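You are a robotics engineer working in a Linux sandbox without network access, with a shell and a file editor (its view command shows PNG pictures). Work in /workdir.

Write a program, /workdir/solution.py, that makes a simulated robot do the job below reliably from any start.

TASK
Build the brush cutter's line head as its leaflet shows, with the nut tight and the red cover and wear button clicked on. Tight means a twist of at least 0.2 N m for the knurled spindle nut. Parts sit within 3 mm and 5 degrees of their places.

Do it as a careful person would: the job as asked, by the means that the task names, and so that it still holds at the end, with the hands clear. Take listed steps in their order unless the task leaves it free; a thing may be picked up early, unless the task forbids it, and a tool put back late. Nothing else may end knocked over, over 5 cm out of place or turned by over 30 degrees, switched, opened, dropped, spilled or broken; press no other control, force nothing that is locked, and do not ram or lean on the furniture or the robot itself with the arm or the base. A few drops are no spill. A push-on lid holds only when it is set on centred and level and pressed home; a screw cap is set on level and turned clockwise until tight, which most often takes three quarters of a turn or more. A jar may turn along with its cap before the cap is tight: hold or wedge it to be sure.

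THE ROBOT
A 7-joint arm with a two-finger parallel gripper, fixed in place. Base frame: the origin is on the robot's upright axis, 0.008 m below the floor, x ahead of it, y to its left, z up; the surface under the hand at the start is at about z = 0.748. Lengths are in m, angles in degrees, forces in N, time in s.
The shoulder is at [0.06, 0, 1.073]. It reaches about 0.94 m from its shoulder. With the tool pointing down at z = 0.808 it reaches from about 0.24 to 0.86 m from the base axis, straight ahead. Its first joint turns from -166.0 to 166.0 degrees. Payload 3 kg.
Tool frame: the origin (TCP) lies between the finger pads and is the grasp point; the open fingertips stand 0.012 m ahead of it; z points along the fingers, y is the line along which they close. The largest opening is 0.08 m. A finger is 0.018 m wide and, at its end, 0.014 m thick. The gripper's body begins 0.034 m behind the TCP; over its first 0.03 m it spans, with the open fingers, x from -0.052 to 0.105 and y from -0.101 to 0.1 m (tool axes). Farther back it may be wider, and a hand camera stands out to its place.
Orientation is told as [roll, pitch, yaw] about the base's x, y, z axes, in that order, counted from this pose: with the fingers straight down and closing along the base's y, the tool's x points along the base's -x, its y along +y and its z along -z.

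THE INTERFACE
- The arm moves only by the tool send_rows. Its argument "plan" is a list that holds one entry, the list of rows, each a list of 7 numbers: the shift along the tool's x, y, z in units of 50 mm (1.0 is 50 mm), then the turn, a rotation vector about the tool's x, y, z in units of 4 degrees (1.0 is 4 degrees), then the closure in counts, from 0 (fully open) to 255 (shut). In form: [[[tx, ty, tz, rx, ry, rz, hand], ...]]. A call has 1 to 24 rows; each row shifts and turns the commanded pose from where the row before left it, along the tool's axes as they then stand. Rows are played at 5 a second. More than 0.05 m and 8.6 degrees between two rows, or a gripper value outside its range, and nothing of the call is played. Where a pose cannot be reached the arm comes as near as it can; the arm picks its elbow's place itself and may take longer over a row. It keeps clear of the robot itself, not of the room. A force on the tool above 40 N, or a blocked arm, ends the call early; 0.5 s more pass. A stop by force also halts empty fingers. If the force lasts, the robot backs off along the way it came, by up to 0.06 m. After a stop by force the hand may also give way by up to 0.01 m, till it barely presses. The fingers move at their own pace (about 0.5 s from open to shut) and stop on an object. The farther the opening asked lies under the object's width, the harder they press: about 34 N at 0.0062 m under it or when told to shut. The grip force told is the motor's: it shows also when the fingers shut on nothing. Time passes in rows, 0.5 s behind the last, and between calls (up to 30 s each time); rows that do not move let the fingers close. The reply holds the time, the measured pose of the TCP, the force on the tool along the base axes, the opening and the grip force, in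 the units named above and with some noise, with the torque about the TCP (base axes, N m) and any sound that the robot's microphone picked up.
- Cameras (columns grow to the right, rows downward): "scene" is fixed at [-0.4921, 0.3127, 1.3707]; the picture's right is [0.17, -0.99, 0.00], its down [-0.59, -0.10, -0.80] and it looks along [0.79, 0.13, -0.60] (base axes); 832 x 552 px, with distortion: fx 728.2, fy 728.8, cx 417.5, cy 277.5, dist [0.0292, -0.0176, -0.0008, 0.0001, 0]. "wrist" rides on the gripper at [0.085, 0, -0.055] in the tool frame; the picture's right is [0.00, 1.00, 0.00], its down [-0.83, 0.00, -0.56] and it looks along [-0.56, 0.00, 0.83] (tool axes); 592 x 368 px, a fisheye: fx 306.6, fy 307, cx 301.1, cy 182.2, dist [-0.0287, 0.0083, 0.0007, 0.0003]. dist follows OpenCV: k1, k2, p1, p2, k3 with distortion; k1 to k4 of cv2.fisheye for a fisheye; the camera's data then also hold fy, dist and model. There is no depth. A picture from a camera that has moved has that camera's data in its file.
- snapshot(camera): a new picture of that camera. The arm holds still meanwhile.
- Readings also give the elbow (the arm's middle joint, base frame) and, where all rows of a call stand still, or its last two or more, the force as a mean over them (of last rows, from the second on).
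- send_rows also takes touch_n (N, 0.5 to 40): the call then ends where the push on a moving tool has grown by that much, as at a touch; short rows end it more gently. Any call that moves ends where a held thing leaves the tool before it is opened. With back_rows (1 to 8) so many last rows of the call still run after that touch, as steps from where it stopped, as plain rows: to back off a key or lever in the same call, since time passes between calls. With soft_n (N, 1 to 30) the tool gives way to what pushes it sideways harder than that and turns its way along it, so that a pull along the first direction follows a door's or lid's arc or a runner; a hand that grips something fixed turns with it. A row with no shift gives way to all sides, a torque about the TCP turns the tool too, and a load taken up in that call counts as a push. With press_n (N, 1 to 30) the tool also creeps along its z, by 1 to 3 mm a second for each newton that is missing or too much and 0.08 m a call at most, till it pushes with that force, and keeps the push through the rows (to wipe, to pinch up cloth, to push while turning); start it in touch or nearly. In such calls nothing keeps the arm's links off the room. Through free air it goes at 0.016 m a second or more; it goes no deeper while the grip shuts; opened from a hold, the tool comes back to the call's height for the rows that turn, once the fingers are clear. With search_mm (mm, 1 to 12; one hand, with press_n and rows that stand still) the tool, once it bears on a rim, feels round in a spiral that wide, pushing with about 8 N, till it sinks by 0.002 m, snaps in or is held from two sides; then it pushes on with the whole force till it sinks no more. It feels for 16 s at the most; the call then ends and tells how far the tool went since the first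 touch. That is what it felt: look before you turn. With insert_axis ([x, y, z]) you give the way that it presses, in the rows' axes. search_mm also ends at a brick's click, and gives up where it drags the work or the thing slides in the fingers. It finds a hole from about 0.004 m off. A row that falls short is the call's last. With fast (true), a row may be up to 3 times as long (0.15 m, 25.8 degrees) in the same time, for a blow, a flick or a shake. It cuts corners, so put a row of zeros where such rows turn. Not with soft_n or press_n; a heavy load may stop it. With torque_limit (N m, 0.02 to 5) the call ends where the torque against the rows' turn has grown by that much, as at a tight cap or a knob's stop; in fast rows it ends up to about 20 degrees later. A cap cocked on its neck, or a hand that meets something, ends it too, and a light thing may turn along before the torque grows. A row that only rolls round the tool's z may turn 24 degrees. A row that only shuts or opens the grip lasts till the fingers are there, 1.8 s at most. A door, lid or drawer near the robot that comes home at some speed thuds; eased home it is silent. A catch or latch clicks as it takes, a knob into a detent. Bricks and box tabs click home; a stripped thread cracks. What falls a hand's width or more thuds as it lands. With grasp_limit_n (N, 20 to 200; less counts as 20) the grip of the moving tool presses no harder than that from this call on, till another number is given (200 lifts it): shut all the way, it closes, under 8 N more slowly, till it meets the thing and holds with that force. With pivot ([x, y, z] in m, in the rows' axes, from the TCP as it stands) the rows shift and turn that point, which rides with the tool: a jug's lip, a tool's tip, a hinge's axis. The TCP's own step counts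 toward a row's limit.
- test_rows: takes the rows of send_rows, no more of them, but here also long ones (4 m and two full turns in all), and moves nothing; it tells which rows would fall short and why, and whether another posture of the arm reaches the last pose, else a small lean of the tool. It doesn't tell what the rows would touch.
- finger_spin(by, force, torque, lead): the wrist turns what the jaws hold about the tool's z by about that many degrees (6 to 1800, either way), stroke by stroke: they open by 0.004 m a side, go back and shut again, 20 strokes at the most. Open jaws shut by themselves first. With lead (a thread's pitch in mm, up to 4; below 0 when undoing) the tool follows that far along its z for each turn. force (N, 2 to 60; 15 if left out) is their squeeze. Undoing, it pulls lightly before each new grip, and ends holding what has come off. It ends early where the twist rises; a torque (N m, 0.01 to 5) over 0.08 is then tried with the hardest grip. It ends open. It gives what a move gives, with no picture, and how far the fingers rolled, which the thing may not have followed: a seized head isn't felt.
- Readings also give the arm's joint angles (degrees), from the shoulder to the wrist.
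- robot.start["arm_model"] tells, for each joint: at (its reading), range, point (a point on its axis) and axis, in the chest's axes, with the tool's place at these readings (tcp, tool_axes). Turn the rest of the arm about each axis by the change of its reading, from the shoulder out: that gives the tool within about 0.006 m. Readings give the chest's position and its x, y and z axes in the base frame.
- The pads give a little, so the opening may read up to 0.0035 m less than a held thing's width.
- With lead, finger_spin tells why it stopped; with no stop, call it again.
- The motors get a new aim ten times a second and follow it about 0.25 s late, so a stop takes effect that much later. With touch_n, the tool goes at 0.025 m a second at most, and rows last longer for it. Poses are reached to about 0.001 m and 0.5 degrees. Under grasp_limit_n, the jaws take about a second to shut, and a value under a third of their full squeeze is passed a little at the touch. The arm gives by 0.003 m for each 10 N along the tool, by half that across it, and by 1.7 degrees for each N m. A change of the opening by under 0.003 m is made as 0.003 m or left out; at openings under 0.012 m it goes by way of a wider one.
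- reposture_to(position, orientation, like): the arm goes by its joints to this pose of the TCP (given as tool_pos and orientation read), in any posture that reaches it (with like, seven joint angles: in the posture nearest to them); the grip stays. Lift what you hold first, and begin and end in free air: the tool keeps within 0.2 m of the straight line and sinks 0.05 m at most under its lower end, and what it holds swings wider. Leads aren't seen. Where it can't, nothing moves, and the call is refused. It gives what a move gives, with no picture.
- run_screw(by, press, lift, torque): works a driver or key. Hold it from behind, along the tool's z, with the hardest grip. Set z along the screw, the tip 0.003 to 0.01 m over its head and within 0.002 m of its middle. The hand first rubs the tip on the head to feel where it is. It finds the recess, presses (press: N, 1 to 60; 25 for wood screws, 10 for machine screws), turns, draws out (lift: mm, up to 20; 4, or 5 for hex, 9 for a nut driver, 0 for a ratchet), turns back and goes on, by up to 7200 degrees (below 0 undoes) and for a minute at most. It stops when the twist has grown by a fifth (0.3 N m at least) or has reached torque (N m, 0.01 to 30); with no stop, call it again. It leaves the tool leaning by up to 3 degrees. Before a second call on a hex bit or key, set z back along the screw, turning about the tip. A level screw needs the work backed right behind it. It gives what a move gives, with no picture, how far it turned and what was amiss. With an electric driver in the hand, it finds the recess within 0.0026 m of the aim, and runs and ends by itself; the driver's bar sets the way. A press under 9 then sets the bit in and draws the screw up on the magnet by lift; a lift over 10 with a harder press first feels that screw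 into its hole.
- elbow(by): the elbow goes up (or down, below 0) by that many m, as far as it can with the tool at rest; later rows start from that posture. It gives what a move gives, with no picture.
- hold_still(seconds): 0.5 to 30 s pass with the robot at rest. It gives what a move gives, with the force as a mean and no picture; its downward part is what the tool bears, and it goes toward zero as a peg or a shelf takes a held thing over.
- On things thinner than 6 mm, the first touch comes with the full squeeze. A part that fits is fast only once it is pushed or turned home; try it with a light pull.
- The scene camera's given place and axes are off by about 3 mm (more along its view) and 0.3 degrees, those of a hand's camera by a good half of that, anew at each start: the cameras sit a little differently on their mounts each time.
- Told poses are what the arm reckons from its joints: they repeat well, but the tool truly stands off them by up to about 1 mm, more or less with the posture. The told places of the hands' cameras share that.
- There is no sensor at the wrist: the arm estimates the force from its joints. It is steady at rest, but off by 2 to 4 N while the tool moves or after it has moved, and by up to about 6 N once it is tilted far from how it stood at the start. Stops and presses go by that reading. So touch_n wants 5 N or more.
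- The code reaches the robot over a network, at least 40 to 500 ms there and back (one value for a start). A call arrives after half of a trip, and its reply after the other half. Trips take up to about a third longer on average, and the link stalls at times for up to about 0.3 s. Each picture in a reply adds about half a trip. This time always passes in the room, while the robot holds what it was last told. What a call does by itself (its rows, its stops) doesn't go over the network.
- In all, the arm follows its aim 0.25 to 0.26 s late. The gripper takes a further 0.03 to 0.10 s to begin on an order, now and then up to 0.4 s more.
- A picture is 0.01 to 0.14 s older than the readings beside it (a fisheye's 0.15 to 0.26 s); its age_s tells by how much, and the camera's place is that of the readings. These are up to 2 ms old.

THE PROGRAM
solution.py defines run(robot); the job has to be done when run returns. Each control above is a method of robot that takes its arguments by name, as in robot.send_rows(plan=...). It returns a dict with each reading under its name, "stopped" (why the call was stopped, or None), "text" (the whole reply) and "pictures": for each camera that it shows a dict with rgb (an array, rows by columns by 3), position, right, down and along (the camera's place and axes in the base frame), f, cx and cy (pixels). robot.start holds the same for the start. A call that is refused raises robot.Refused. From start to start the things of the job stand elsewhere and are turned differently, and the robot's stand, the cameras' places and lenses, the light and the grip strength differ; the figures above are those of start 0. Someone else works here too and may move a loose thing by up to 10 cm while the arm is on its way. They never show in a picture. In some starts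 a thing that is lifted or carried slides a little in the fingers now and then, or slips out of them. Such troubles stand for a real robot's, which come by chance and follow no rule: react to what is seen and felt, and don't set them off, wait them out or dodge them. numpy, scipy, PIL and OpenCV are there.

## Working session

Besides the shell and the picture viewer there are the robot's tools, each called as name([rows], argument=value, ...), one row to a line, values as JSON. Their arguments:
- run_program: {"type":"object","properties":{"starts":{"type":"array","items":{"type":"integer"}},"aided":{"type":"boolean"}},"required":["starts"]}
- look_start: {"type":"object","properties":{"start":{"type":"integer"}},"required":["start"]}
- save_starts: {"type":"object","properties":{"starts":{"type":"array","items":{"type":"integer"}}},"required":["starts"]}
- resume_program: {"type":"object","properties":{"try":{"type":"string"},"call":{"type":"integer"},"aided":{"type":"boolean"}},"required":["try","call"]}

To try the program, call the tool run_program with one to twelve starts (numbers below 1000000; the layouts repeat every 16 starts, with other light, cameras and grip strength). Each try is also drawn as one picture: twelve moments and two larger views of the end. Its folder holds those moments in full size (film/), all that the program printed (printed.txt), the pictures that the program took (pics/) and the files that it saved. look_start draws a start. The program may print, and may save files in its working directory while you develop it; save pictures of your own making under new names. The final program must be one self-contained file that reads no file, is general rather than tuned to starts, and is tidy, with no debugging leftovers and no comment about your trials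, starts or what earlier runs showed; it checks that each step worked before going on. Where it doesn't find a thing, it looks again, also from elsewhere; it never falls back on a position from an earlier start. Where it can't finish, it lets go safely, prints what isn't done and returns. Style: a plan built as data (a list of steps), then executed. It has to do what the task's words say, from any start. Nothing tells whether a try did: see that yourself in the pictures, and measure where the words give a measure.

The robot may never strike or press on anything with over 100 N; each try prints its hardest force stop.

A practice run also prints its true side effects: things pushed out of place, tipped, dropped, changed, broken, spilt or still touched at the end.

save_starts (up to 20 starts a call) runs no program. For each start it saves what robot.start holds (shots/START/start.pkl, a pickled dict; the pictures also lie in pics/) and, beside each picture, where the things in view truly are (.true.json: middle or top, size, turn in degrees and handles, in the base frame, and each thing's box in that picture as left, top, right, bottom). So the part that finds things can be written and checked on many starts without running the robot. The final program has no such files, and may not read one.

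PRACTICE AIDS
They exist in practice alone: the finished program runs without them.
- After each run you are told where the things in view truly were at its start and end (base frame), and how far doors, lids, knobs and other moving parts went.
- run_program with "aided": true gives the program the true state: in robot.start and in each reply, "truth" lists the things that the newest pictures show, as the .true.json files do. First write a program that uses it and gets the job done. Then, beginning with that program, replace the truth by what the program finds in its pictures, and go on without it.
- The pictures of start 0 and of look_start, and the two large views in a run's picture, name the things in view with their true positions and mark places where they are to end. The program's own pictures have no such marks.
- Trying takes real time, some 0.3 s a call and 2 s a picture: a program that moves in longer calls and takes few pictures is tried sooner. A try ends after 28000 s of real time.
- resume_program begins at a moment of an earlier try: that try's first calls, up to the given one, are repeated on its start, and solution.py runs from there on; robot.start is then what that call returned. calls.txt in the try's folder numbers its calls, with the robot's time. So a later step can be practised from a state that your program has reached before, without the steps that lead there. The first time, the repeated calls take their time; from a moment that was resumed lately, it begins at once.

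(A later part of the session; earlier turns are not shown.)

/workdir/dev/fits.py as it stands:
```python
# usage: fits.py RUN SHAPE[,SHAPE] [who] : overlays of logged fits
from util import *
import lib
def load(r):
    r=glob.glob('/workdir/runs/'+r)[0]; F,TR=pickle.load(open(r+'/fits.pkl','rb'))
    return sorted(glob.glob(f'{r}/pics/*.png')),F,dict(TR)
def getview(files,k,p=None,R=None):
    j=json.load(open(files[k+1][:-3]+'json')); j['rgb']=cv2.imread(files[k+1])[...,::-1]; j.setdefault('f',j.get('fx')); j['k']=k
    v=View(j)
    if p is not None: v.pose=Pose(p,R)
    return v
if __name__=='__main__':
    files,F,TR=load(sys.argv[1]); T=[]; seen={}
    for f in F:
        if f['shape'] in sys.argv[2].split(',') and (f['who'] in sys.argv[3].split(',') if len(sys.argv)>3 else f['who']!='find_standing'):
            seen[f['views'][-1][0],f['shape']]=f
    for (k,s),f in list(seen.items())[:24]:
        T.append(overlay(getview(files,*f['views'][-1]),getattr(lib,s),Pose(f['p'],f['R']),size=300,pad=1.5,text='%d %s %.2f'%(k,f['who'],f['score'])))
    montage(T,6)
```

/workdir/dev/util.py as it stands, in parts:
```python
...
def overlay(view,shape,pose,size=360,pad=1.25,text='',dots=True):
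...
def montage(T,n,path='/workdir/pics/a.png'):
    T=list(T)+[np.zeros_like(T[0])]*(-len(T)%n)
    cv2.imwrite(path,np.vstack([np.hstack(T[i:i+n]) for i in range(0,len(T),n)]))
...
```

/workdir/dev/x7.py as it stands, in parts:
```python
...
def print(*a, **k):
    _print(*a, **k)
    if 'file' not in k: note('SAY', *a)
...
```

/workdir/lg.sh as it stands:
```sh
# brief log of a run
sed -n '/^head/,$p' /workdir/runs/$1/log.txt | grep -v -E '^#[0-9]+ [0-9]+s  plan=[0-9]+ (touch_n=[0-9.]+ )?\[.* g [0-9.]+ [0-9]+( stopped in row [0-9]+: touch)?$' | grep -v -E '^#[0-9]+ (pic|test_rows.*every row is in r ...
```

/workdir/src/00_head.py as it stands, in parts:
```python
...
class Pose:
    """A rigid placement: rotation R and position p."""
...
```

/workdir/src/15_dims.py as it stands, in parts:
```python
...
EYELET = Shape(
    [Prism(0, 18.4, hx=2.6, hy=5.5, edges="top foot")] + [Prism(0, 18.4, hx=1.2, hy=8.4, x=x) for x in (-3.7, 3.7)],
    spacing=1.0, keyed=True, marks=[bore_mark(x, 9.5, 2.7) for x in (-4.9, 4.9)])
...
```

run_program(starts=[1,2,3,6,10,14,15,27], aided=true)

```text
start 1: the program ran to its end; ended at 1546 s after 865 calls; force stops 0; side effects: none; picture: runs/021_start1/film.png
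truly, at the start (base frame, m): grass cup middle [0.359, 0.21, 0.749], turned 140.0 degrees; drive plate middle [0.312, 0.525, 0.749], turned 10.0 degrees; spool housing middle [0.448, 0.439, 0.761], turned -27.0 degrees; line eyelet middle [0.38, 0.509, 0.752], turned -26.0 degrees; line eyelet middle [0.474, 0.187, 0.752], turned -139.0 degrees; bump spring middle [0.548, 0.022, 0.753], turned 152.0 degrees; wound line spool middle [0.599, 0.132, 0.762], turned -33.0 degrees; bump knob middle [0.688, 0.033, 0.757], turned 11.0 degrees; knurled spindle nut middle [0.254, 0.298, 0.754], turned 54.0 degrees; spool cover middle [0.775, 0.141, 0.753], turned -144.0 degrees; wear button middle [0.553, 0.407, 0.75], turned -36.0 degrees; line head leaflet middle [0.682, 0.486, 0.875], turned -40.0 degrees
truly, at the end (base frame, m): spool housing middle [0.497, 0.278, 0.826], turned -42.0 degrees; line eyelet middle [0.463, 0.308, 0.833], turned -42.0 degrees; bump knob middle [0.497, 0.279, 0.853], turned 49.0 degrees; spool cover middle [0.497, 0.278, 0.848], turned -126.0 degrees; wear button middle [0.497, 0.279, 0.869], turned -40.0 degrees; line head leaflet middle [0.682, 0.486, 0.875], turned -40.0 degrees
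Trying to fit the first eyelet: it slipped out of the fingers.
Trying to fit the first eyelet: it could not be taken the right way.
Trying to fit the second eyelet: it is nowhere to be seen.
Trying to fit the second eyelet: it is nowhere to be seen.
Trying to fit the second eyelet: the fingers cannot get at it.
Trying to fit the second eyelet: the fingers cannot get at it.
The line head is built.

start 2: the program ran to its end; ended at 617 s after 390 calls; force stops 0; side effects: none; picture: runs/021_start2/film.png
truly, at the start (base frame, m): grass cup middle [0.35, 0.378, 0.743], turned 124.0 degrees; drive plate middle [0.121, 0.699, 0.743], turned 139.0 degrees; spool housing middle [0.049, 0.5, 0.755], turned -21.0 degrees; line eyelet middle [0.167, 0.621, 0.747], turned 43.0 degrees; line eyelet middle [0.158, 0.491, 0.747], turned 3.0 degrees; bump spring middle [0.465, 0.534, 0.748], turned -39.0 degrees; wound line spool middle [0.355, 0.491, 0.756], turned -135.0 degrees; bump knob middle [0.232, 0.489, 0.751], turned 21.0 degrees; knurled spindle nut middle [0.263, 0.415, 0.748], turned -14.0 degrees; spool cover middle [0.62, 0.584, 0.747], turned 160.0 degrees; wear button middle [0.509, 0.467, 0.745], turned 28.0 degrees
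truly, at the end (base frame, m): spool housing middle [0.326, 0.578, 0.82], turned 0.0 degrees; line eyelet middle [0.282, 0.579, 0.828], turned 0.0 degrees; line eyelet middle [0.371, 0.578, 0.828], turned -1.0 degrees; bump knob middle [0.326, 0.579, 0.848], turned 20.0 degrees; spool cover middle [0.326, 0.578, 0.842], turned -177.0 degrees; wear button middle [0.326, 0.579, 0.863], turned 47.0 degrees; line head leaflet middle [0.408, 0.812, 0.87], turned -8.0 degrees
The line head is built.

start 3: the program ran to its end; ended at 707 s after 426 calls; force stops 0; side effects: none; picture: runs/021_start3/film.png
truly, at the start (base frame, m): grass cup middle [0.448, 0.401, 0.742], turned 44.0 degrees; drive plate middle [0.387, 0.232, 0.742], turned 156.0 degrees; spool housing middle [0.278, 0.398, 0.754], turned -118.0 degrees; line eyelet middle [0.639, 0.415, 0.746], turned -159.0 degrees; line eyelet middle [0.482, 0.707, 0.746], turned 128.0 degrees; bump spring middle [0.645, 0.325, 0.747], turned -160.0 degrees; wound line spool middle [0.485, 0.261, 0.755], turned -108.0 degrees; bump knob middle [0.571, 0.105, 0.75], turned -52.0 degrees; knurled spindle nut middle [0.409, 0.577, 0.747], turned -12.0 degrees; spool cover middle [0.77, 0.16, 0.746], turned -34.0 degrees; wear button middle [0.658, 0.255, 0.744], turned 159.0 degrees; base gasket middle [0.747, -0.015, 0.752], turned -41.0 degrees
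truly, at the end (base frame, m): spool housing middle [0.515, 0.345, 0.819], turned 141.0 degrees; line eyelet middle [0.481, 0.373, 0.827], turned 140.0 degrees; bump knob middle [0.516, 0.345, 0.847], turned -23.0 degrees; spool cover middle [0.515, 0.345, 0.841], turned -5.0 degrees; wear button middle [0.516, 0.345, 0.863], turned 179.0 degrees; line head leaflet middle [0.743, 0.503, 0.869], turned -44.0 degrees
Trying to fit the bump spring: it slipped out of the fingers.
The line head is built.

start 6: the program ran to its end; ended at 687 s after 427 calls; force stops 1, the hardest at 40 N; side effects: none; picture: runs/021_start6/film.png
truly, at the start (base frame, m): grass cup middle [0.455, 0.18, 0.737], turned -143.0 degrees; drive plate middle [0.416, 0.334, 0.737], turned -23.0 degrees; spool housing middle [0.481, 0.438, 0.749], turned -162.0 degrees; line eyelet middle [0.752, 0.313, 0.741], turned -114.0 degrees; line eyelet middle [0.312, 0.395, 0.741], turned -73.0 degrees; bump spring middle [0.524, 0.145, 0.742], turned 103.0 degrees; wound line spool middle [0.747, 0.166, 0.75], turned 137.0 degrees; bump knob middle [0.568, 0.094, 0.745], turned -38.0 degrees; knurled spindle nut middle [0.568, 0.376, 0.742], turned -171.0 degrees; spool cover middle [0.78, 0.024, 0.741], turned -149.0 degrees; wear button middle [0.498, 0.261, 0.739], turned -36.0 degrees
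truly, at the end (base frame, m): spool housing middle [0.602, 0.265, 0.814], turned 131.0 degrees; line eyelet middle [0.573, 0.298, 0.822], turned -49.0 degrees; bump knob middle [0.602, 0.266, 0.842], turned -8.0 degrees; spool cover middle [0.602, 0.265, 0.837], turned -119.0 degrees; wear button middle [0.602, 0.266, 0.858], turned -46.0 degrees; line head leaflet middle [0.797, 0.476, 0.864], turned -55.0 degrees
The line head is built.

start 10: the program ran to its end; ended at 695 s after 391 calls; force stops 0; side effects: none; picture: runs/021_start10/film.png
truly, at the start (base frame, m): grass cup middle [0.259, -0.438, 0.738], turned 7.0 degrees; drive plate middle [0.269, -0.328, 0.738], turned 40.0 degrees; spool housing middle [0.427, -0.414, 0.75], turned -168.0 degrees; line eyelet middle [0.466, -0.317, 0.741], turned 35.0 degrees; line eyelet middle [0.282, -0.205, 0.741], turned 98.0 degrees; bump spring middle [0.356, -0.548, 0.742], turned -25.0 degrees; wound line spool middle [0.074, -0.5, 0.751], turned 52.0 degrees; bump knob middle [0.07, -0.645, 0.746], turned -139.0 degrees; knurled spindle nut middle [0.212, -0.365, 0.743], turned 102.0 degrees; spool cover middle [0.03, -0.778, 0.742], turned 60.0 degrees; wear button middle [0.157, -0.619, 0.739], turned 124.0 degrees
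truly, at the end (base frame, m): spool housing middle [0.225, -0.526, 0.815], turned -135.0 degrees; line eyelet middle [0.195, -0.557, 0.822], turned 45.0 degrees; line eyelet middle [0.257, -0.494, 0.822], turned 45.0 degrees; bump knob middle [0.226, -0.526, 0.842], turned -124.0 degrees; spool cover middle [0.225, -0.526, 0.837], turned 85.0 degrees; wear button middle [0.226, -0.526, 0.858], turned -141.0 degrees; line head leaflet middle [0.38, -0.757, 0.864], turned -129.0 degrees
The line head is built.

start 14: the program ran to its end; ended at 674 s after 395 calls; force stops 0; side effects: none; picture: runs/021_start14/film.png
truly, at the start (base frame, m): grass cup middle [0.654, 0.211, 0.741], turned 31.0 degrees; drive plate middle [0.599, 0.504, 0.741], turned 60.0 degrees; spool housing middle [0.492, 0.406, 0.753], turned 140.0 degrees; line eyelet middle [0.418, 0.356, 0.745], turned -99.0 degrees; line eyelet middle [0.797, 0.225, 0.745], turned -95.0 degrees; bump spring middle [0.509, 0.249, 0.746], turned 53.0 degrees; wound line spool middle [0.747, 0.167, 0.754], turned -122.0 degrees; bump knob middle [0.64, 0.076, 0.749], turned -21.0 degrees; knurled spindle nut middle [0.634, 0.421, 0.746], turned 69.0 degrees; spool cover middle [0.87, 0.075, 0.745], turned -5.0 degrees; wear button middle [0.866, 0.323, 0.743], turned 139.0 degrees
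truly, at the end (base frame, m): spool housing middle [0.688, 0.315, 0.818], turned 142.0 degrees; line eyelet middle [0.654, 0.342, 0.826], turned -38.0 degrees; bump knob middle [0.689, 0.315, 0.846], turned -1.0 degrees; spool cover middle [0.688, 0.315, 0.84], turned 24.0 degrees; wear button middle [0.689, 0.315, 0.862], turned 169.0 degrees; line head leaflet middle [0.911, 0.481, 0.868], turned -39.0 degrees
The line head is built.

start 15: the program ran to its end; ended at 648 s after 378 calls; force stops 0; side effects: none; picture: runs/021_start15/film.png
truly, at the start (base frame, m): grass cup middle [0.563, 0.302, 0.745], turned -138.0 degrees; drive plate middle [0.487, 0.279, 0.745], turned 126.0 degrees; spool housing middle [0.514, 0.468, 0.757], turned -20.0 degrees; line eyelet middle [0.615, 0.169, 0.749], turned 53.0 degrees; line eyelet middle [0.563, 0.605, 0.749], turned -68.0 degrees; bump spring middle [0.799, 0.152, 0.75], turned -29.0 degrees; wound line spool middle [0.764, 0.253, 0.758], turned 44.0 degrees; bump knob middle [0.462, 0.356, 0.753], turned -122.0 degrees; knurled spindle nut middle [0.329, 0.428, 0.75], turned -21.0 degrees; spool cover middle [0.738, 0.057, 0.749], turned 60.0 degrees; wear button middle [0.593, 0.395, 0.747], turned -72.0 degrees
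truly, at the end (base frame, m): spool housing middle [0.654, 0.341, 0.822], turned -47.0 degrees; line eyelet middle [0.624, 0.373, 0.83], turned 132.0 degrees; line eyelet middle [0.684, 0.308, 0.83], turned -47.0 degrees; bump knob middle [0.655, 0.341, 0.85], turned -129.0 degrees; spool cover middle [0.654, 0.341, 0.844], turned 92.0 degrees; wear button middle [0.655, 0.341, 0.866], turned 11.0 degrees; line head leaflet middle [0.827, 0.496, 0.872], turned -39.0 degrees
The line head is built.

start 27: the program ran to its end; ended at 626 s after 390 calls; force stops 1, the hardest at 40 N; side effects: none; picture: runs/021_start27/film.png
truly, at the start (base frame, m): grass cup middle [0.126, 0.637, 0.747], turned -66.0 degrees; drive plate middle [-0.015, 0.721, 0.747], turned -175.0 degrees; spool housing middle [0.093, 0.477, 0.759], turned -26.0 degrees; line eyelet middle [0.239, 0.461, 0.751], turned -93.0 degrees; line eyelet middle [0.044, 0.771, 0.751], turned 128.0 degrees; bump spring middle [0.37, 0.498, 0.752], turned -51.0 degrees; wound line spool middle [0.452, 0.627, 0.76], turned 119.0 degrees; bump knob middle [0.405, 0.39, 0.755], turned -128.0 degrees; knurled spindle nut middle [0.083, 0.38, 0.752], turned 27.0 degrees; spool cover middle [0.525, 0.5, 0.751], turned -173.0 degrees; wear button middle [0.325, 0.409, 0.749], turned 124.0 degrees; base gasket middle [0.668, 0.41, 0.757], turned 0.0 degrees
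truly, at the end (base frame, m): spool housing middle [0.258, 0.529, 0.824], turned -1.0 degrees; line eyelet middle [0.214, 0.531, 0.832], turned 178.0 degrees; bump knob middle [0.259, 0.53, 0.852], turned -108.0 degrees; spool cover middle [0.258, 0.529, 0.846], turned -153.0 degrees; wear button middle [0.259, 0.53, 0.867], turned 124.0 degrees; line head leaflet middle [0.295, 0.808, 0.874], turned -2.0 degrees
The line head is built.
```

```bash
cd /workdir; python3 dev/sum.py 021; grep -l "leant" runs/021*/log.txt; for s in 6 27; do grep -B4 -A4 "passed its limit" runs/021_start$s/log.txt | cut -c1-330; echo; done
```

```text
1: cup pla p4 eye hou p5 nut T0.37 p2 eye !it slipped out of the! S U:eye[ 56. -93. 6.] tilt 90 pic 52 eye/t90/l12 eye/t90/l33 eye S U:eye[ 117. -117. 6.] tilt 90 pic 62 eye/t90/l33 eye S U:eye[ 119. -118. 6.] tilt 90 pic 70 eye/t90/l33 eye/t90/l33 eye !it could not be taken! eye p30 S !it is nowhere to be se! S eye/t90/l30 S U:eye[ 118. -116. 6.] tilt 90 pic 135 !it is nowhere to be se! S U:eye[ 118. -116. 6.] tilt 90 pic 172 !the fingers cannot get! !the fingers cannot get! S U:eye[ 118. -116. 6.] tilt 90 pic 193 eye/t90/l33 eye/t90/l33 eye p2 spr spo kno cov but
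2: cup pla spo cov/l12 hou nut T0.37 p2 eye eye p2 spr spo kno cov but
3: cup pla eye eye/l12 spo hou nut T0.49 eye eye spr !it slipped out of the! S U:spr[123. 59. 11.] tilt 0 pic 64 spr p2 spo kno cov slid2.6 but
6: cup pla eye S spr/l12 hou nut T0.30 eye eye spr p2 spo kno cov but FORCE#417
10: cup p3 pla spr hou nut T0.42 p2 eye eye p3 spr p2 spo kno p2 cov but
14: cup pla cov/l12 but/l30 hou nut T0.28 eye eye spr spo kno cov but
15: cup pla but/l12 hou nut T0.38 eye eye spr spo kno cov but
27: cup pla eye/l12 eye/l30 hou nut T0.37 eye eye p3 spr spo kno cov but FORCE#380
#413 666s  plan=1 [601.8, 264.2, 868.2] [0.3, -0.1, 30.2] F [0.5, -0.1, -1.0] Tz 0.1 g 41.6 0
#414 668s  plan=3 [601.6, 264.3, 890.1] [0.3, -0.1, 30.2] F [-0.8, -0.4, -1.1] Tz -0.09 g 41.6 0
#415 669s  plan=1 [601.7, 264.3, 890.1] [0.3, -0.1, 30.2] F [-0.8, -0.5, -1.0] Tz -0.11 g 0.0 25
#416 671s  plan=14 touch_n=6.0 [602.1, 264.2, 878.6] [0.3, -0.1, 30.2] F [-1.3, 0.1, -1.1] Tz -0.05 g 0.0 25 stopped in row 10: touch
#417 675s  plan=15 press_n=30 [602.7, 264.7, 877.4] [0.2, -0.1, 30.2] F [-2.2, -0.1, 1.8] Tz -0.12 g 0.0 0 heard: snap stopped in row 14: the force on the tool passed its limit at 40 N
#418 676s  plan=2 [602.8, 264.7, 877.4] [0.1, -0.2, 30.2] F [-1.5, 0.2, 1.3] Tz -0.16 g 0.0 0
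#419 676s  plan=2 [602.2, 264.5, 886.9] [0.2, -0.1, 30.2] F [-1.5, 0.5, -2.0] Tz 0.0 g 0.0 0
#420 678s  plan=1 [602.2, 264.5, 886.9] [0.2, -0.1, 30.2] F [-1.5, 0.2, -2.0] Tz 0.01 g 40.0 0
#421 679s  plan=4 [602.0, 264.5, 931.7] [0.2, -0.1, 30.2] F [-0.3, 0.8, -2.8] Tz -0.09 g 40.0 0

#376 606s  plan=1 [258.5, 529.1, 877.9] [0.0, 0.2, 69.6] F [-0.6, -0.9, -0.2] Tz -0.18 g 41.5 0
#377 608s  plan=3 [258.2, 528.4, 900.5] [0.0, 0.2, 69.6] F [-0.3, -0.3, -0.4] Tz -0.13 g 41.5 0
#378 608s  plan=1 [258.1, 528.5, 900.4] [0.0, 0.2, 69.9] F [-0.1, -0.3, -0.1] Tz -0.14 g 0.0 20
#379 611s  plan=14 touch_n=6.0 [258.2, 528.8, 888.6] [0.0, 0.2, 69.9] F [0.6, -3.0, 0.8] Tz -0.14 g 0.0 19 stopped in row 10: touch
#380 613s  plan=15 press_n=30 [258.3, 529.5, 887.2] [-0.1, 0.2, 70.0] F [0.4, -1.3, 1.8] Tz -0.02 g 0.0 0 heard: snap stopped in row 9: the force on the tool passed its limit at 40 N
#381 614s  plan=2 [258.5, 529.3, 887.2] [0.0, 0.0, 70.0] F [-0.6, -0.4, 3.3] Tz -0.06 g 0.0 0
#382 615s  plan=2 [258.4, 529.2, 896.2] [-0.1, 0.1, 70.0] F [1.0, 0.4, 0.8] Tz -0.16 g 0.0 0
#383 616s  plan=1 [258.4, 529.2, 896.2] [-0.1, 0.1, 70.0] F [1.0, 0.3, 0.9] Tz -0.17 g 40.1 0
#384 618s  plan=4 [258.6, 529.7, 941.6] [-0.1, 0.0, 70.0] F [1.3, -0.9, 0.4] Tz -0.28 g 40.1 0
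```

```bash
cd /workdir; sh lg.sh 021_start1 | sed -n '/TAKE first eyelet/,/TAKE bump spring/p' | cut -c1-160 | grep -v "^#.*plan=" | head -130
```

```text
TAKE first eyelet [ 44. -85.   0.] tilt 0 lean 0 twist 21 w 17 cost 2
  bias 35 0.66 [ 0.04  0.5   0.46  0.    0.05 -0.  ] true [-1.   1.2 -0.3] 0
TAKE spool housing [-145.   83.   -0.] tilt 0 lean 0 twist -35 w 4 cost 10
  bias 37 0.62 [-0.4   1.31  0.31 -0.    0.18 -0.  ] true [-1.2  1.5 -0.5] 0
  slip 38 0.56 [0.12 0.16 0.1  0.   0.15 0.  ] true [-0.9  1.  -0.4] 0
  over 15.9 [0.38 0.83]
  over 14.7 [-0.07 -0.94]
  over 16.0 [-0.53  1.08]
  over 16.0 [0.71 0.32]
  over 2.4 [-0.54 -1.64]
INSPECT spool housing 0.80 [-0.51 -0.95 -0.55] -0.3 true (array([-0.3, -0.9,  1. ]), 0)
TAKE spindle nut [-194. -148.   -0.] tilt 0 lean 0 twist 3 w 25 cost 0
  bias 42 0.62 [ 0.32  0.88 -0.61 -0.    0.15 -0.  ] true [-0.4  1.7 -1.1] 0
  slip 43 0.52 [-0.66 -0.04  0.7   0.   -0.2   0.  ] true [ 0.5  0.5 -1. ] 0
  over 10.0 [ 0.16 -0.07]
  over 9.5 [-0.14 -0.48]
  twist 0.37
INSPECT spindle nut 0.68 [-0.62 -0.66 -0.74] 0.0 true (array([-0.3, -0.9,  1.1]), 0)
INSPECT spool housing 0.79 [-0.45 -0.74 -0.54] -0.6 true (array([-0.3, -0.9,  1. ]), 0)
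TAKE first eyelet [ 140. -120.    0.] tilt 0 lean 0 twist 64 w 10 cost 8
  bias 49 0.76 [ 0.18  0.85  0.1   0.   -0.06  0.  ] true [-1.3  0.5 -0.3] 0
SAY Trying to fit the first eyelet: it slipped out of the fingers.
SEARCH first eyelet
  UNKNOWN line eyelet [ 56. -93.   6.] tilt 90 pic 52
EXAMINE first eyelet 54 [ 56. -93.   5.] 0.58 tilt 90
TAKE first eyelet [ 66. -91.   5.] tilt 90 lean 12 twist 37 w 18 cost 18
  bias 56 0.55 [-0.31  0.19  0.17  0.    0.13  0.  ] true [-2.   1.7 -0.2] 90
TAKE first eyelet [ 149. -121.    5.] tilt 90 lean 33 twist -63 w 17 cost 39
  bias 58 0.63 [-0.87  0.82 -0.36 -0.    0.2   0.  ] true [ 3.   0.4 -2.7] 90
TAKE first eyelet [ 140. -120.    0.] tilt 0 lean 0 twist 28 w 10 cost 5
SEARCH first eyelet
  UNKNOWN line eyelet [ 117. -117.    6.] tilt 90 pic 62
EXAMINE first eyelet 64 [ 118. -119.    5.] 0.62 tilt 90
TAKE first eyelet [ 127. -119.    5.] tilt 90 lean 33 twist -64 w 17 cost 56
  bias 66 0.64 [-0.55  0.96 -0.06  0.    0.24  0.  ] true [ 0.3 -0.3 -0.9] 90
TAKE first eyelet [ 140. -120.   -0.] tilt 0 lean 0 twist 29 w 10 cost 5
SEARCH first eyelet
  UNKNOWN line eyelet [ 119. -118.    6.] tilt 90 pic 70
EXAMINE first eyelet 72 [ 119. -119.    5.] 0.67 tilt 90
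TAKE first eyelet [ 128. -119.    5.] tilt 90 lean 33 twist -62 w 17 cost 64
TAKE first eyelet [ 132. -119.    5.] tilt 90 lean 33 twist -64 w 17 cost 45
  bias 75 0.56 [-0.88  0.5  -0.29  0.    0.12 -0.  ] true [ 3.   0.4 -2.6] 90
TAKE first eyelet [ 140. -120.   -0.] tilt 0 lean 0 twist 29 w 10 cost 5
SAY Trying to fit the first eyelet: it could not be taken the right way.
EXAMINE wear button 84 [-45. 130.   7.] 0.79 tilt 0
EXAMINE bump spring 86 [ 210. -157.   10.] 0.50 tilt 0
EXAMINE first eyelet 88 [277. 273.   9.] 0.03 tilt 0
EXAMINE first eyelet 90 [ 119. -114.    9.] 0.32 tilt 0
EXAMINE first eyelet 92 [-242.   93.    9.] 0.50 tilt 0
EXAMINE second eyelet 94 [277. 273.   9.] 0.02 tilt 0
EXAMINE second eyelet 96 [ 119. -114.    9.] 0.33 tilt 0
EXAMINE second eyelet 98 [480. 171.   9.] 0.15 tilt 0
TAKE first eyelet [-242.   91.   -0.] tilt 0 lean 0 twist 5 w 10 cost 2
  bias 100 0.73 [ 0.32  0.82 -0.35  0.   -0.08 -0.  ] true [-0.2  1.3 -0.3] 0
  slip 101 0.76 [-0.57  0.4   0.24 -0.   -0.04  0.  ] true [-0.4  0.9 -0.4] 0
  over 20.5 [-0.23  0.  ]
  over 20.5 [-0.08  0.28]
  over 20.6 [ 0.54 -0.24]
  over 20.4 [-0.58 -0.68]
  over 20.3 [0.85 1.28]
  over 20.3 [-0.31  0.5 ]
  over 20.2 [-1.47 -0.02]
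  over 20.1 [1.6 0.5]
  over 20.2 [ 0.48 -0.97]
  over 20.1 [-0.5   1.26]
  over 20.3 [ 1.29 -0.05]
  over 20.0 [-0.71 -0.72]
  over 20.2 [0.47 0.51]
  over 20.1 [-1.08  0.85]
  over 20.1 [ 1.14 -0.5 ]
  over 20.0 [-0.27 -0.28]
  over 19.9 [-0.07  1.24]
  over 20.2 [-1.49 -0.7 ]
  over 19.9 [ 0.34 -1.08]
  over 19.9 [-0.32 -1.55]
  over 19.7 [-1.05 -0.18]
  over 20.0 [0.54 0.75]
  over 19.8 [ 1.6  -1.38]
  over 19.9 [-1.3   0.68]
  over 19.8 [0.3  1.89]
  over 19.7 [-1.53  2.1 ]
  over 19.7 [ 1.49 -0.56]
  over 19.5 [-1.79 -1.15]
  over 19.5 [1.27 1.15]
  over 2.0 [ 0.46 -1.51]
INSPECT first eyelet 0.66 [-0.03 -0.43 -0.75] 0.7 true (array([-0.2, -0.7,  0.8]), 0)
SEARCH second eyelet
EXAMINE second eyelet 111 [426.  -7.   5.] 0.20 tilt 90
EXAMINE second eyelet 113 [-331.  340.    8.] 0.31 tilt 0
EXAMINE second eyelet 115 [  49. -224.    9.] 0.16 tilt 90
SAY Trying to fit the second eyelet: it is nowhere to be seen.
SEARCH second eyelet
EXAMINE second eyelet 123 [429.  -7.   5.] 0.19 tilt 90
EXAMINE second eyelet 125 [ 311. -221.    9.] 0.14 tilt 0
EXAMINE second eyelet 127 [  62. -237.    5.] 0.10 tilt 90
EXAMINE second eyelet 129 [-331.  339.    8.] 0.42 tilt 90
EXAMINE second eyelet 131 [-48. 104.   5.] 0.22 tilt 90
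TAKE second eyelet [-335.  338.    8.] tilt 90 lean 30 twist -8 w 13 cost 94
SEARCH second eyelet
  UNKNOWN line eyelet [ 118. -116.    6.] tilt 90 pic 135
EXAMINE second eyelet 137 [-348.  205.    8.] 0.27 tilt 90
EXAMINE second eyelet 139 [-340.  386.    8.] 0.37 tilt 0
EXAMINE second eyelet 141 [-340.  241.    8.] 0.26 tilt 0
EXAMINE second eyelet 149 [429.  -7.   5.] 0.17 tilt 90
EXAMINE second eyelet 151 [-334.  246.    5.] 0.17 tilt 90
EXAMINE second eyelet 153 [-324.  338.    9.] 0.15 tilt 90
EXAMINE second eyelet 155 [  47. -224.    8.] 0.17 tilt 90
EXAMINE second eyelet 157 [491.  -9.   5.] 0.12 tilt 0
SAY Trying to fit the second eyelet: it is nowhere to be seen.
EXAMINE wear button 165 [-45. 130.   7.] 0.77 tilt 0
EXAMINE bump spring 167 [ 210. -157.   10.] 0.50 tilt 0
EXAMINE second eyelet 169 [ 121. -112.    9.] 0.32 tilt 0
SEARCH second eyelet
  UNKNOWN line eyelet [ 118. -116.    6.] tilt 90 pic 172
EXAMINE second eyelet 174 [-348.  245.    9.] 0.29 tilt 90
EXAMINE second eyelet 176 [-341.  388.    8.] 0.39 tilt 90
SAY Trying to fit the second eyelet: the fingers cannot get at it.
SAY Trying to fit the second eyelet: the fingers cannot get at it.
EXAMINE wear button 184 [-46. 130.   7.] 0.77 tilt 0
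EXAMINE bump spring 186 [ 210. -156.   10.] 0.49 tilt 0
EXAMINE second eyelet 188 [ 116. -118.    9.] 0.29 tilt 0
EXAMINE second eyelet 190 [  50. -224.    9.] 0.14 tilt 0
SEARCH second eyelet
  UNKNOWN line eyelet [ 118. -116.    6.] tilt 90 pic 193
EXAMINE second eyelet 195 [-348.  241.    9.] 0.30 tilt 90
EXAMINE second eyelet 197 [-341.  388.    8.] 0.36 tilt 0
EXAMINE second eyelet 205 [426.  -7.   5.] 0.20 tilt 90
EXAMINE second eyelet 207 [ 120. -115.    8.] 0.64 tilt 90
TAKE second eyelet [ 128. -117.    5.] tilt 90 lean 33 twist -64 w 17 cost 56
TAKE second eyelet [ 133. -117.    5.] tilt 90 lean 33 twist -64 w 17 cost 54
```

```bash
cd /workdir; awk '/TAKE first eyelet .*tilt 90 lean 33/{n=22} n>0{print; n--}' runs/021_start1/log.txt | cut -c1-170 | head -44; echo; awk '/TAKE second eyelet . 133.*tilt 90 lean 33/{n=22} n>0{print; n--}' runs/021_start1/log.txt | cut -c1-170
```

```text
TAKE first eyelet [ 149. -121.    5.] tilt 90 lean 33 twist -63 w 17 cost 39
#302 512s  plan=16 [515.7, 102.1, 814.3] [0.2, -33.0, -50.1] F [-0.1, 0.4, 2.4] Tz -0.07 g 34.4 0
#303 pic 57
#304 513s  plan=2 [518.8, 101.7, 772.4] [0.2, -33.0, -50.1] F [2.1, -1.3, 2.7] Tz -0.15 g 34.4 0
#305 515s  plan=5 touch_n=8 [518.8, 102.2, 759.6] [0.1, -33.0, -50.1] F [1.0, -0.4, 2.3] Tz -0.05 g 34.4 0
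#306 516s  plan=1 [518.8, 102.2, 759.6] [0.1, -33.0, -50.1] F [1.0, -0.3, 2.0] Tz -0.12 g 16.2 39
#307 pic 58
  bias 58 0.63 [-0.87  0.82 -0.36 -0.    0.2   0.  ] true [ 3.   0.4 -2.7] 90
#308 test_rows every row is in reach
#309 518s  plan=5 [518.3, 101.9, 804.0] [0.2, -33.0, -50.1] F [0.9, -1.7, 0.9] Tz -0.3 g 16.2 40
#310 519s  plan=3 [518.1, 101.9, 804.1] [-14.1, -32.0, -24.5] F [0.5, -1.2, 1.5] Tz -0.14 g 16.2 39
#311 525s  plan=24 [513.8, 103.5, 866.9] [-7.8, 46.7, 119.1] F [0.7, -0.4, 2.7] Tz -0.19 g 16.2 39
#312 527s  plan=5 [513.3, 103.2, 806.2] [-0.1, 47.7, 129.7] F [-0.5, 0.8, 2.8] Tz -0.04 g 16.2 39
#313 529s  plan=8 touch_n=6 [513.3, 103.5, 794.0] [-0.6, 47.3, 129.2] F [1.5, -0.9, 2.2] Tz -0.24 g 16.2 39 stopped in row 6: touch
#314 530s  plan=1 [513.4, 103.4, 794.4] [-0.3, 47.4, 129.4] F [2.3, -1.9, 3.0] Tz -0.29 g 32.2 0
#315 531s  plan=3 [512.8, 103.2, 823.3] [0.1, 47.7, 129.7] F [2.1, -0.5, 1.4] Tz -0.43 g 32.2 0
#316 test_rows every row is in reach
TAKE first eyelet [ 140. -120.    0.] tilt 0 lean 0 twist 28 w 10 cost 5
#317 535s  plan=17 [520.2, 95.3, 813.3] [-0.2, 0.0, 39.6] F [-1.4, -0.1, 3.2] Tz -0.05 g 26.3 0
#318 pic 59
SEARCH first eyelet
#319 540s  plan=19 [485.8, 152.1, 911.1] [-0.2, -0.2, -58.1] F [-1.0, 1.0, 2.8] Tz -0.09 g 26.3 0
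TAKE first eyelet [ 127. -119.    5.] tilt 90 lean 33 twist -64 w 17 cost 56
#330 572s  plan=21 [500.3, 118.2, 813.3] [0.0, -32.9, -49.1] F [1.7, 1.3, 0.9] Tz -0.14 g 33.1 0
#331 pic 65
#332 574s  plan=2 [501.4, 118.8, 772.2] [0.0, -33.0, -49.7] F [0.4, 1.2, 2.9] Tz 0.0 g 33.1 0
#333 575s  plan=5 touch_n=8 [501.5, 118.9, 759.1] [-0.1, -33.1, -49.7] F [0.8, 0.0, 4.0] Tz -0.05 g 33.1 0
#334 576s  plan=1 [501.4, 118.9, 759.1] [-0.1, -33.1, -49.7] F [0.8, -0.1, 4.0] Tz -0.04 g 16.2 39
#335 pic 66
  bias 66 0.64 [-0.55  0.96 -0.06  0.    0.24  0.  ] true [ 0.3 -0.3 -0.9] 90
#336 test_rows every row is in reach
#337 578s  plan=5 [501.1, 119.3, 803.3] [-0.1, -33.0, -49.7] F [-0.6, -0.8, 2.9] Tz -0.28 g 16.2 39
#338 579s  plan=1 [501.8, 118.2, 803.2] [-4.7, -33.4, -41.4] F [-0.1, -0.5, 3.3] Tz -0.2 g 16.2 39
#339 586s  plan=24 [511.1, 106.2, 906.0] [-26.3, 38.8, 92.4] F [2.1, 1.0, 1.1] Tz -0.32 g 16.2 38
#340 588s  plan=10 [514.0, 103.0, 806.3] [-0.3, 47.9, 130.3] F [1.3, -1.6, 1.4] Tz -0.14 g 16.2 39
#341 590s  plan=8 touch_n=6 [513.5, 103.3, 793.2] [-0.9, 47.3, 129.9] F [-0.8, -1.6, 3.1] Tz -0.12 g 16.2 39 stopped in row 6: touch
#342 591s  plan=1 [513.6, 103.0, 793.8] [-0.5, 47.3, 130.2] F [-0.6, -3.1, 4.6] Tz -0.13 g 32.2 0
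#343 592s  plan=3 [513.3, 103.7, 822.6] [0.3, 47.9, 130.7] F [2.6, 0.7, 1.4] Tz -0.54 g 32.2 0
#344 test_rows every row is in reach
TAKE first eyelet [ 140. -120.   -0.] tilt 0 lean 0 twist 29 w 10 cost 5
#345 596s  plan=17 [520.0, 95.6, 814.0] [0.1, 0.0, 40.9] F [-0.5, -0.1, 1.4] Tz 0.07 g 26.3 0
#346 pic 67
SEARCH first eyelet
#347 601s  plan=19 [485.2, 152.1, 911.5] [0.1, -0.1, -58.1] F [0.6, -0.5, 0.6] Tz -0.11 g 26.3 0

TAKE second eyelet [ 133. -117.    5.] tilt 90 lean 33 twist -64 w 17 cost 54
#725 1330s  plan=4 [505.4, 115.5, 814.6] [-0.3, -32.9, -49.5] F [2.0, 0.9, 2.3] Tz -0.28 g 33.3 0
#726 pic 209
#727 1332s  plan=2 [504.7, 117.3, 771.9] [-0.1, -32.9, -50.9] F [-0.1, 1.2, 3.8] Tz -0.05 g 33.3 0
#728 1333s  plan=5 touch_n=8 [504.8, 117.8, 759.5] [-0.1, -32.9, -50.8] F [-0.2, 0.0, 3.9] Tz 0.04 g 33.3 0
#729 1334s  plan=1 [504.8, 117.8, 759.5] [-0.1, -32.9, -50.8] F [-0.3, 0.3, 4.0] Tz 0.05 g 16.4 39
#730 pic 210
  bias 210 0.67 [-0.86  0.98 -0.4  -0.    0.17  0.  ] true [ 2.3 -0.5 -2.2] 90
#731 test_rows every row is in reach
#732 1336s  plan=5 [504.1, 117.5, 803.6] [-0.1, -32.8, -50.8] F [1.7, 0.9, 1.2] Tz -0.39 g 16.4 39
#733 1340s  plan=16 [665.8, 210.2, 807.8] [0.4, 48.2, -29.5] F [-3.1, 0.3, 1.1] Tz -0.24 g 16.2 39
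#734 1342s  plan=2 [665.8, 210.4, 807.8] [0.4, 48.2, -29.6] F [-3.1, 0.1, 0.8] Tz -0.22 g 16.2 39
#735 1344s  plan=8 touch_n=6 [665.5, 210.5, 777.5] [0.4, 48.2, -29.6] F [-1.3, 0.7, 4.1] Tz 0.04 g 16.2 39
#736 1348s  plan=19 touch_n=5 [665.2, 210.3, 762.4] [0.3, 48.2, -29.6] F [-0.9, -0.4, 2.3] Tz -0.06 g 16.2 39 stopped in row 19: touch
#737 1349s  plan=1 [665.2, 210.4, 762.4] [0.3, 48.2, -29.6] F [-0.9, -0.3, 2.1] Tz -0.06 g 32.2 0
#738 1351s  plan=3 [665.4, 210.6, 792.3] [0.3, 48.1, -29.6] F [-1.3, 0.6, 2.4] Tz -0.23 g 32.2 0
#739 test_rows every row is in reach
TAKE second eyelet [160.  60.   0.] tilt 0 lean 0 twist 40 w 10 cost 8
#740 1355s  plan=17 [655.9, 215.5, 813.9] [0.1, -0.1, 60.3] F [-0.7, 1.5, 1.9] Tz -0.18 g 26.3 0
#741 pic 211
#742 1356s  plan=2 [658.0, 212.9, 780.5] [0.0, -0.1, 58.7] F [-2.2, 1.6, 2.2] Tz -0.04 g 26.3 0
#743 1358s  plan=8 touch_n=8 [658.1, 212.8, 758.5] [0.0, -0.1, 58.7] F [-1.3, 0.6, 2.0] Tz 0.08 g 26.3 0
```

```bash
cd /workdir/dev; python3 - <<'E'
from fits import *
files,F,TR=load('021_start1'); T=[]
for k in (55,56,57,58,59,65,66,67,73,74,75,208,209,210,211):
    f=[f for f in F if f['views'][-1][0]==k and f['shape']=='EYELET']
    if f: f=f[-1]; T.append(overlay(getview(files,*f['views'][-1]),EYELET,Pose(f['p'],f['R']),size=260,pad=2.0,text='%d %s %.2f'%(k,f['who'],f['score'])))
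montage(T,5)
for k in (52,57,58,62,66,70,75,193,210): print(k,[(t['centre'],t['yaw'],t['tilt'],t['size']) for t in TR[k] if t['name']=='line eyelet' and t['tilt']>10])
E
```

```text
52 [([0.477, 0.172, 0.748], -25.0, 90, [0.01, 0.017, 0.019])]
57 [([0.521, 0.098, 0.748], -90.0, 90, [0.01, 0.017, 0.019])]
58 [([0.522, 0.099, 0.748], 124.0, 90, [0.01, 0.017, 0.019])]
62 [([0.505, 0.113, 0.748], -43.0, 90, [0.01, 0.017, 0.019])]
66 [([0.506, 0.113, 0.748], 40.0, 90, [0.01, 0.017, 0.019])]
70 [([0.506, 0.111, 0.748], 46.0, 90, [0.01, 0.017, 0.019])]
75 [([0.506, 0.113, 0.748], 13.0, 90, [0.01, 0.017, 0.019])]
193 [([0.507, 0.113, 0.748], -48.0, 90, [0.01, 0.017, 0.019])]
210 [([0.508, 0.113, 0.748], 170.0, 90, [0.01, 0.017, 0.019])]
```

View /workdir/pics/a.png

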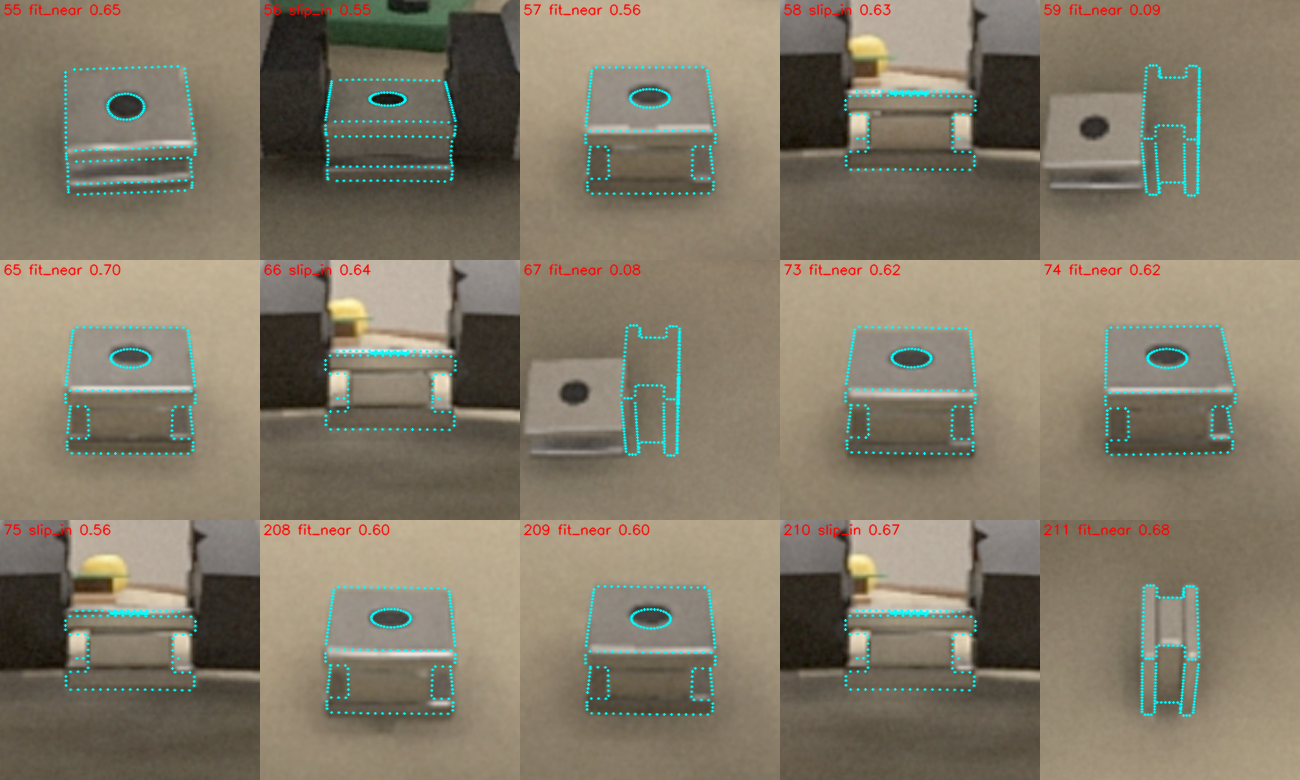

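```bash
cd /workdir/dev; cat > t20.py <<'E'
import glob,re,numpy as np,collections,sys
np.set_printoptions(precision=2,suppress=True,linewidth=170)
num=lambda s:[float(x) for x in re.findall(r'-?\d+\.?\d*',s)]
R=[]
for f in sorted(glob.glob('/workdir/runs/0*/log.txt')):
    r=f.split('/')[-2]
    if r<sys.argv[1]: continue
    n=0
    for l in open(f):
        if l.startswith('head'): hy=num(l)[3]
        if l.startswith('#') and ' F [' in l: yaw=num(l[l.index('] [')+2:])[2]
        if l.startswith('TAKE'): name=l[5:].split(' [')[0].split()[-1]; n=0
        if l.startswith('  bias'): b=np.array(num(l)[2:4])
        if l.startswith('  slip'): s=np.array(num(l)[2:4])+b; t=np.array(num(l)[8:10]) if 'None' not in l else np.full(2,np.nan)
        if l.startswith('  over'): n+=1; o=np.array(num(l)[1:3]); oy=yaw
        if l.startswith('INSPECT') and n:
            a=np.radians(hy-oy); e=np.array([[np.cos(a),-np.sin(a)],[np.sin(a),np.cos(a)]])@o*(-1,1)
            R.append((r,name,n,b,s,t,-e,round((oy-hy+180)%360-180))); n=0
for x in R:
    if x[1]=='eyelet' and len(sys.argv)>2: print(*x)
for name in ('eyelet','plate','housing','nut','spring','spool','knob','cover','button'):
    X=[x for x in R if x[1]==name]; B,S,E=(np.array([x[i] for x in X]) for i in (3,4,6))
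    print(name,len(X),'pecks',sorted(x[2] for x in X)[-5:],'E mean',E.mean(0),'sd',E.std(0),'S mean',S.mean(0),'sd',S.std(0),'corr S',[round(np.corrcoef(S[:,i],E[:,i])[0,1],2).item() for i in (0,1)],'B',[round(np.corrcoef(B[:,i],E[:,i])[0,1],2).item() for i in (0,1)])
for r in sorted({x[0] for x in R}):
    X=[x for x in R if x[0]==r and x[1]!='housing']; print(r,'S',np.mean([x[4] for x in X],0),np.std([x[4] for x in X],0),'true',np.nanmean([x[5] for x in X],0),'E',np.mean([x[6] for x in X],0))
E
python3 t20.py 019 v
```

```text
019_start10 eyelet 1 [-0.04  0.42] [-0.24  0.38] [-0.2  0.1] [-0.   -0.01] 90
019_start11 eyelet 1 [-0.41  0.28] [0.01 0.37] [ 1.2 -0.7] [0.15 0.02] 89
019_start11 eyelet 1 [0.35 0.2 ] [0.35 0.28] [ 0.9 -1.1] [0.36 0.44] 89
019_start12 eyelet 3 [-0.21  0.29] [-0.23  0.19] [-0.5 -1. ] [-0.4  -0.44] 89
019_start12 eyelet 1 [-0.61  0.39] [ 0.5  -0.11] [ 0.6 -0.7] [ 0.33 -0.03] 90
019_start13 eyelet 3 [-0.39  0.33] [-0.34  0.4 ] [-0.8 -0.5] [ 0.09 -0.31] 89
019_start13 eyelet 2 [-0.43  0.26] [-0.01 -0.06] [-0.3  0.1] [0.28 0.22] 89
019_start14 eyelet 7 [-0.35  0.11] [-0.05  0.43] [ 0.4 -0.5] [0.43 0.66] 92
019_start14 eyelet 1 [-0.27  0.17] [-0.28  0.22] [-1.  -1.4] [-0.01  0.24] 92
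019_start7 eyelet 1 [0.25 0.36] [0.46 0.62] [-0.   0.8] [0.34 0.4 ] 88
019_start7 eyelet 2 [0.41 0.26] [-0.27  0.22] [-1.1  1.4] [0.11 0.06] 89
019_start8 eyelet 2 [0.05 0.37] [0.38 0.26] [-0.8 -0.4] [0.02 0.55] 90
019_start8 eyelet 1 [-0.63  0.3 ] [-0.32  0.44] [-0.3  0.4] [ 0.09 -0.48] 90
019_start9 eyelet 2 [-0.    0.03] [-0.32  0.49] [-0.2  0.8] [-0.26 -0.21] 90
019_start9 eyelet 1 [-0.    0.06] [0.   0.03] [-0.7  0.6] [0.31 0.08] 90
021_start1 eyelet 30 [0.32 0.82] [-0.25  1.22] [-0.4  0.9] [-1.51  0.47] 90
021_start1 eyelet 2 [0.36 1.03] [-0.5   0.57] [0.2 1.4] [0.51 0.93] 89
021_start10 eyelet 1 [0.31 0.51] [-0.49  0.47] [-0.2  0.4] [-0.06 -0.33] 90
021_start10 eyelet 3 [-0.18  0.39] [-0.24  0.31] [-1.3 -0.1] [-0.46 -0.4 ] 90
021_start14 eyelet 1 [-0.68  0.22] [-0.54  0.29] [ 0.1 -1.1] [0.86 0.67] 92
021_start14 eyelet 1 [-0.7   0.21] [-0.21 -0.37] [ 0.3 -1.1] [0.44 0.2 ] 93
021_start15 eyelet 1 [-0.49 -0.05] [0.26 0.24] [0.5 0.2] [ 0.23 -0.09] 90
021_start15 eyelet 1 [-0.33 -0.03] [-0.5   0.07] [-0.1  0. ] [0.16 0.4 ] 90
021_start2 eyelet 1 [-0.23  0.26] [0.35 0.47] [0.6 0.2] [0.48 0.06] 90
021_start2 eyelet 2 [-0.02  0.34] [-0.33  0.21] [ 0.3 -0.1] [-0.13  0.39] 90
021_start27 eyelet 1 [-0.24  0.38] [0.01 0.38] [-0.4  0.9] [-0.13 -0.01] 88
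021_start27 eyelet 3 [-0.23  0.38] [-0.35  0.06] [-0.6  0.2] [-0.12 -0.37] 89
021_start3 eyelet 1 [0.43 0.32] [-0.53  0.43] [-0.4  0.1] [ 0.65 -0.32] 91
021_start3 eyelet 1 [0.49 0.16] [ 0.27 -0.08] [-0.   0.4] [0.43 0.53] 92
021_start6 eyelet 1 [-0.09  0.33] [-0.49  0.11] [-0.6  0. ] [ 0.11 -0.08] 91
021_start6 eyelet 1 [-0.28  0.39] [0. 0.] [-1.2  0.2] [ 0.67 -0.01] 90
eyelet 31 pecks [3, 3, 3, 7, 30] E mean [0.13 0.11] sd [0.43 0.37] S mean [-0.13  0.28] sd [0.31 0.28] corr S [0.16, 0.09] B [-0.18, 0.17]
plate 16 pecks [1, 1, 1, 1, 4] E mean [0.03 0.03] sd [0.36 0.14] S mean [-0.18  0.27] sd [0.35 0.25] corr S [0.07, -0.03] B [0.38, -0.24]
housing 16 pecks [1, 1, 1, 1, 5] E mean [ 0.01 -0.06] sd [0.48 0.36] S mean [-0.4  0.2] sd [0.36 0.5 ] corr S [-0.06, 0.76] B [0.1, 0.78]
nut 16 pecks [1, 2, 2, 2, 2] E mean [-0.03  0.11] sd [0.21 0.17] S mean [-0.34  0.28] sd [0.24 0.25] corr S [-0.06, 0.27] B [-0.48, -0.37]
spring 15 pecks [1, 1, 2, 2, 2] E mean [-0.02  0.09] sd [0.33 0.34] S mean [-0.34  0.17] sd [0.34 0.28] corr S [-0.3, 0.0] B [0.26, 0.71]
spool 15 pecks [1, 1, 1, 1, 1] E mean [0.09 0.12] sd [0.32 0.34] S mean [-0.02  0.18] sd [0.36 0.24] corr S [0.23, -0.13] B [0.12, 0.1]
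knob 15 pecks [1, 1, 1, 1, 2] E mean [0.25 0.  ] sd [0.4  0.44] S mean [-0.54  0.14] sd [0.13 0.29] corr S [-0.13, 0.27] B [0.08, 0.42]
cover 15 pecks [1, 1, 1, 1, 1] E mean [0.09 0.14] sd [0.29 0.15] S mean [-0.2   0.17] sd [0.33 0.24] corr S [0.27, 0.43] B [0.44, 0.34]
button 14 pecks [1, 1, 1, 1, 1] E mean [0.28 0.09] sd [0.29 0.28] S mean [-0.26  0.26] sd [0.38 0.21] corr S [0.19, -0.1] B [-0.09, -0.11]
019_start10 S [-0.29  0.36] [0.13 0.11] true [-0.    0.03] E [-0.01  0.16]
019_start11 S [-0.32  0.18] [0.4  0.17] true [ 0.49 -0.88] E [0.26 0.13]
019_start12 S [-0.    0.21] [0.41 0.24] true [ 0.04 -0.69] E [-0.05 -0.04]
019_start13 S [-0.49  0.09] [0.22 0.19] true [-0.07 -0.25] E [ 0.1  -0.01]
019_start14 S [-0.21  0.13] [0.29 0.19] true [-0.49 -1.08] E [0.09 0.08]
019_start7 S [-0.05  0.28] [0.35 0.16] true [-0.48  1.05] E [0.11 0.09]
019_start8 S [-0.35  0.29] [0.41 0.16] true [-0.14  0.23] E [0.12 0.05]
019_start9 S [-0.18  0.15] [0.32 0.14] true [-0.02  0.45] E [0.25 0.05]
021_start1 S [-0.2   0.71] [0.23 0.21] true [0.37 0.77] E [-0.25  0.45]
021_start10 S [-0.4   0.39] [0.11 0.23] true [-0.68  0.14] E [-0.39 -0.04]
021_start14 S [-0.27  0.02] [0.25 0.21] true [-0.05 -1.12] E [0.38 0.16]
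021_start15 S [-0.28  0.1 ] [0.25 0.16] true [0.01 0.17] E [0.18 0.07]
021_start2 S [-0.15  0.45] [0.32 0.18] true [ 0.28 -0.01] E [0.21 0.17]
021_start27 S [-0.48  0.19] [0.22 0.13] true [-0.47  0.56] E [ 0.12 -0.05]
021_start3 S [-0.17  0.06] [0.34 0.26] true [-0.14 -0.02] E [0.19 0.19]
021_start6 S [-0.04  0.05] [0.35 0.2 ] true [-0.64  0.45] E [0.13 0.13]
```

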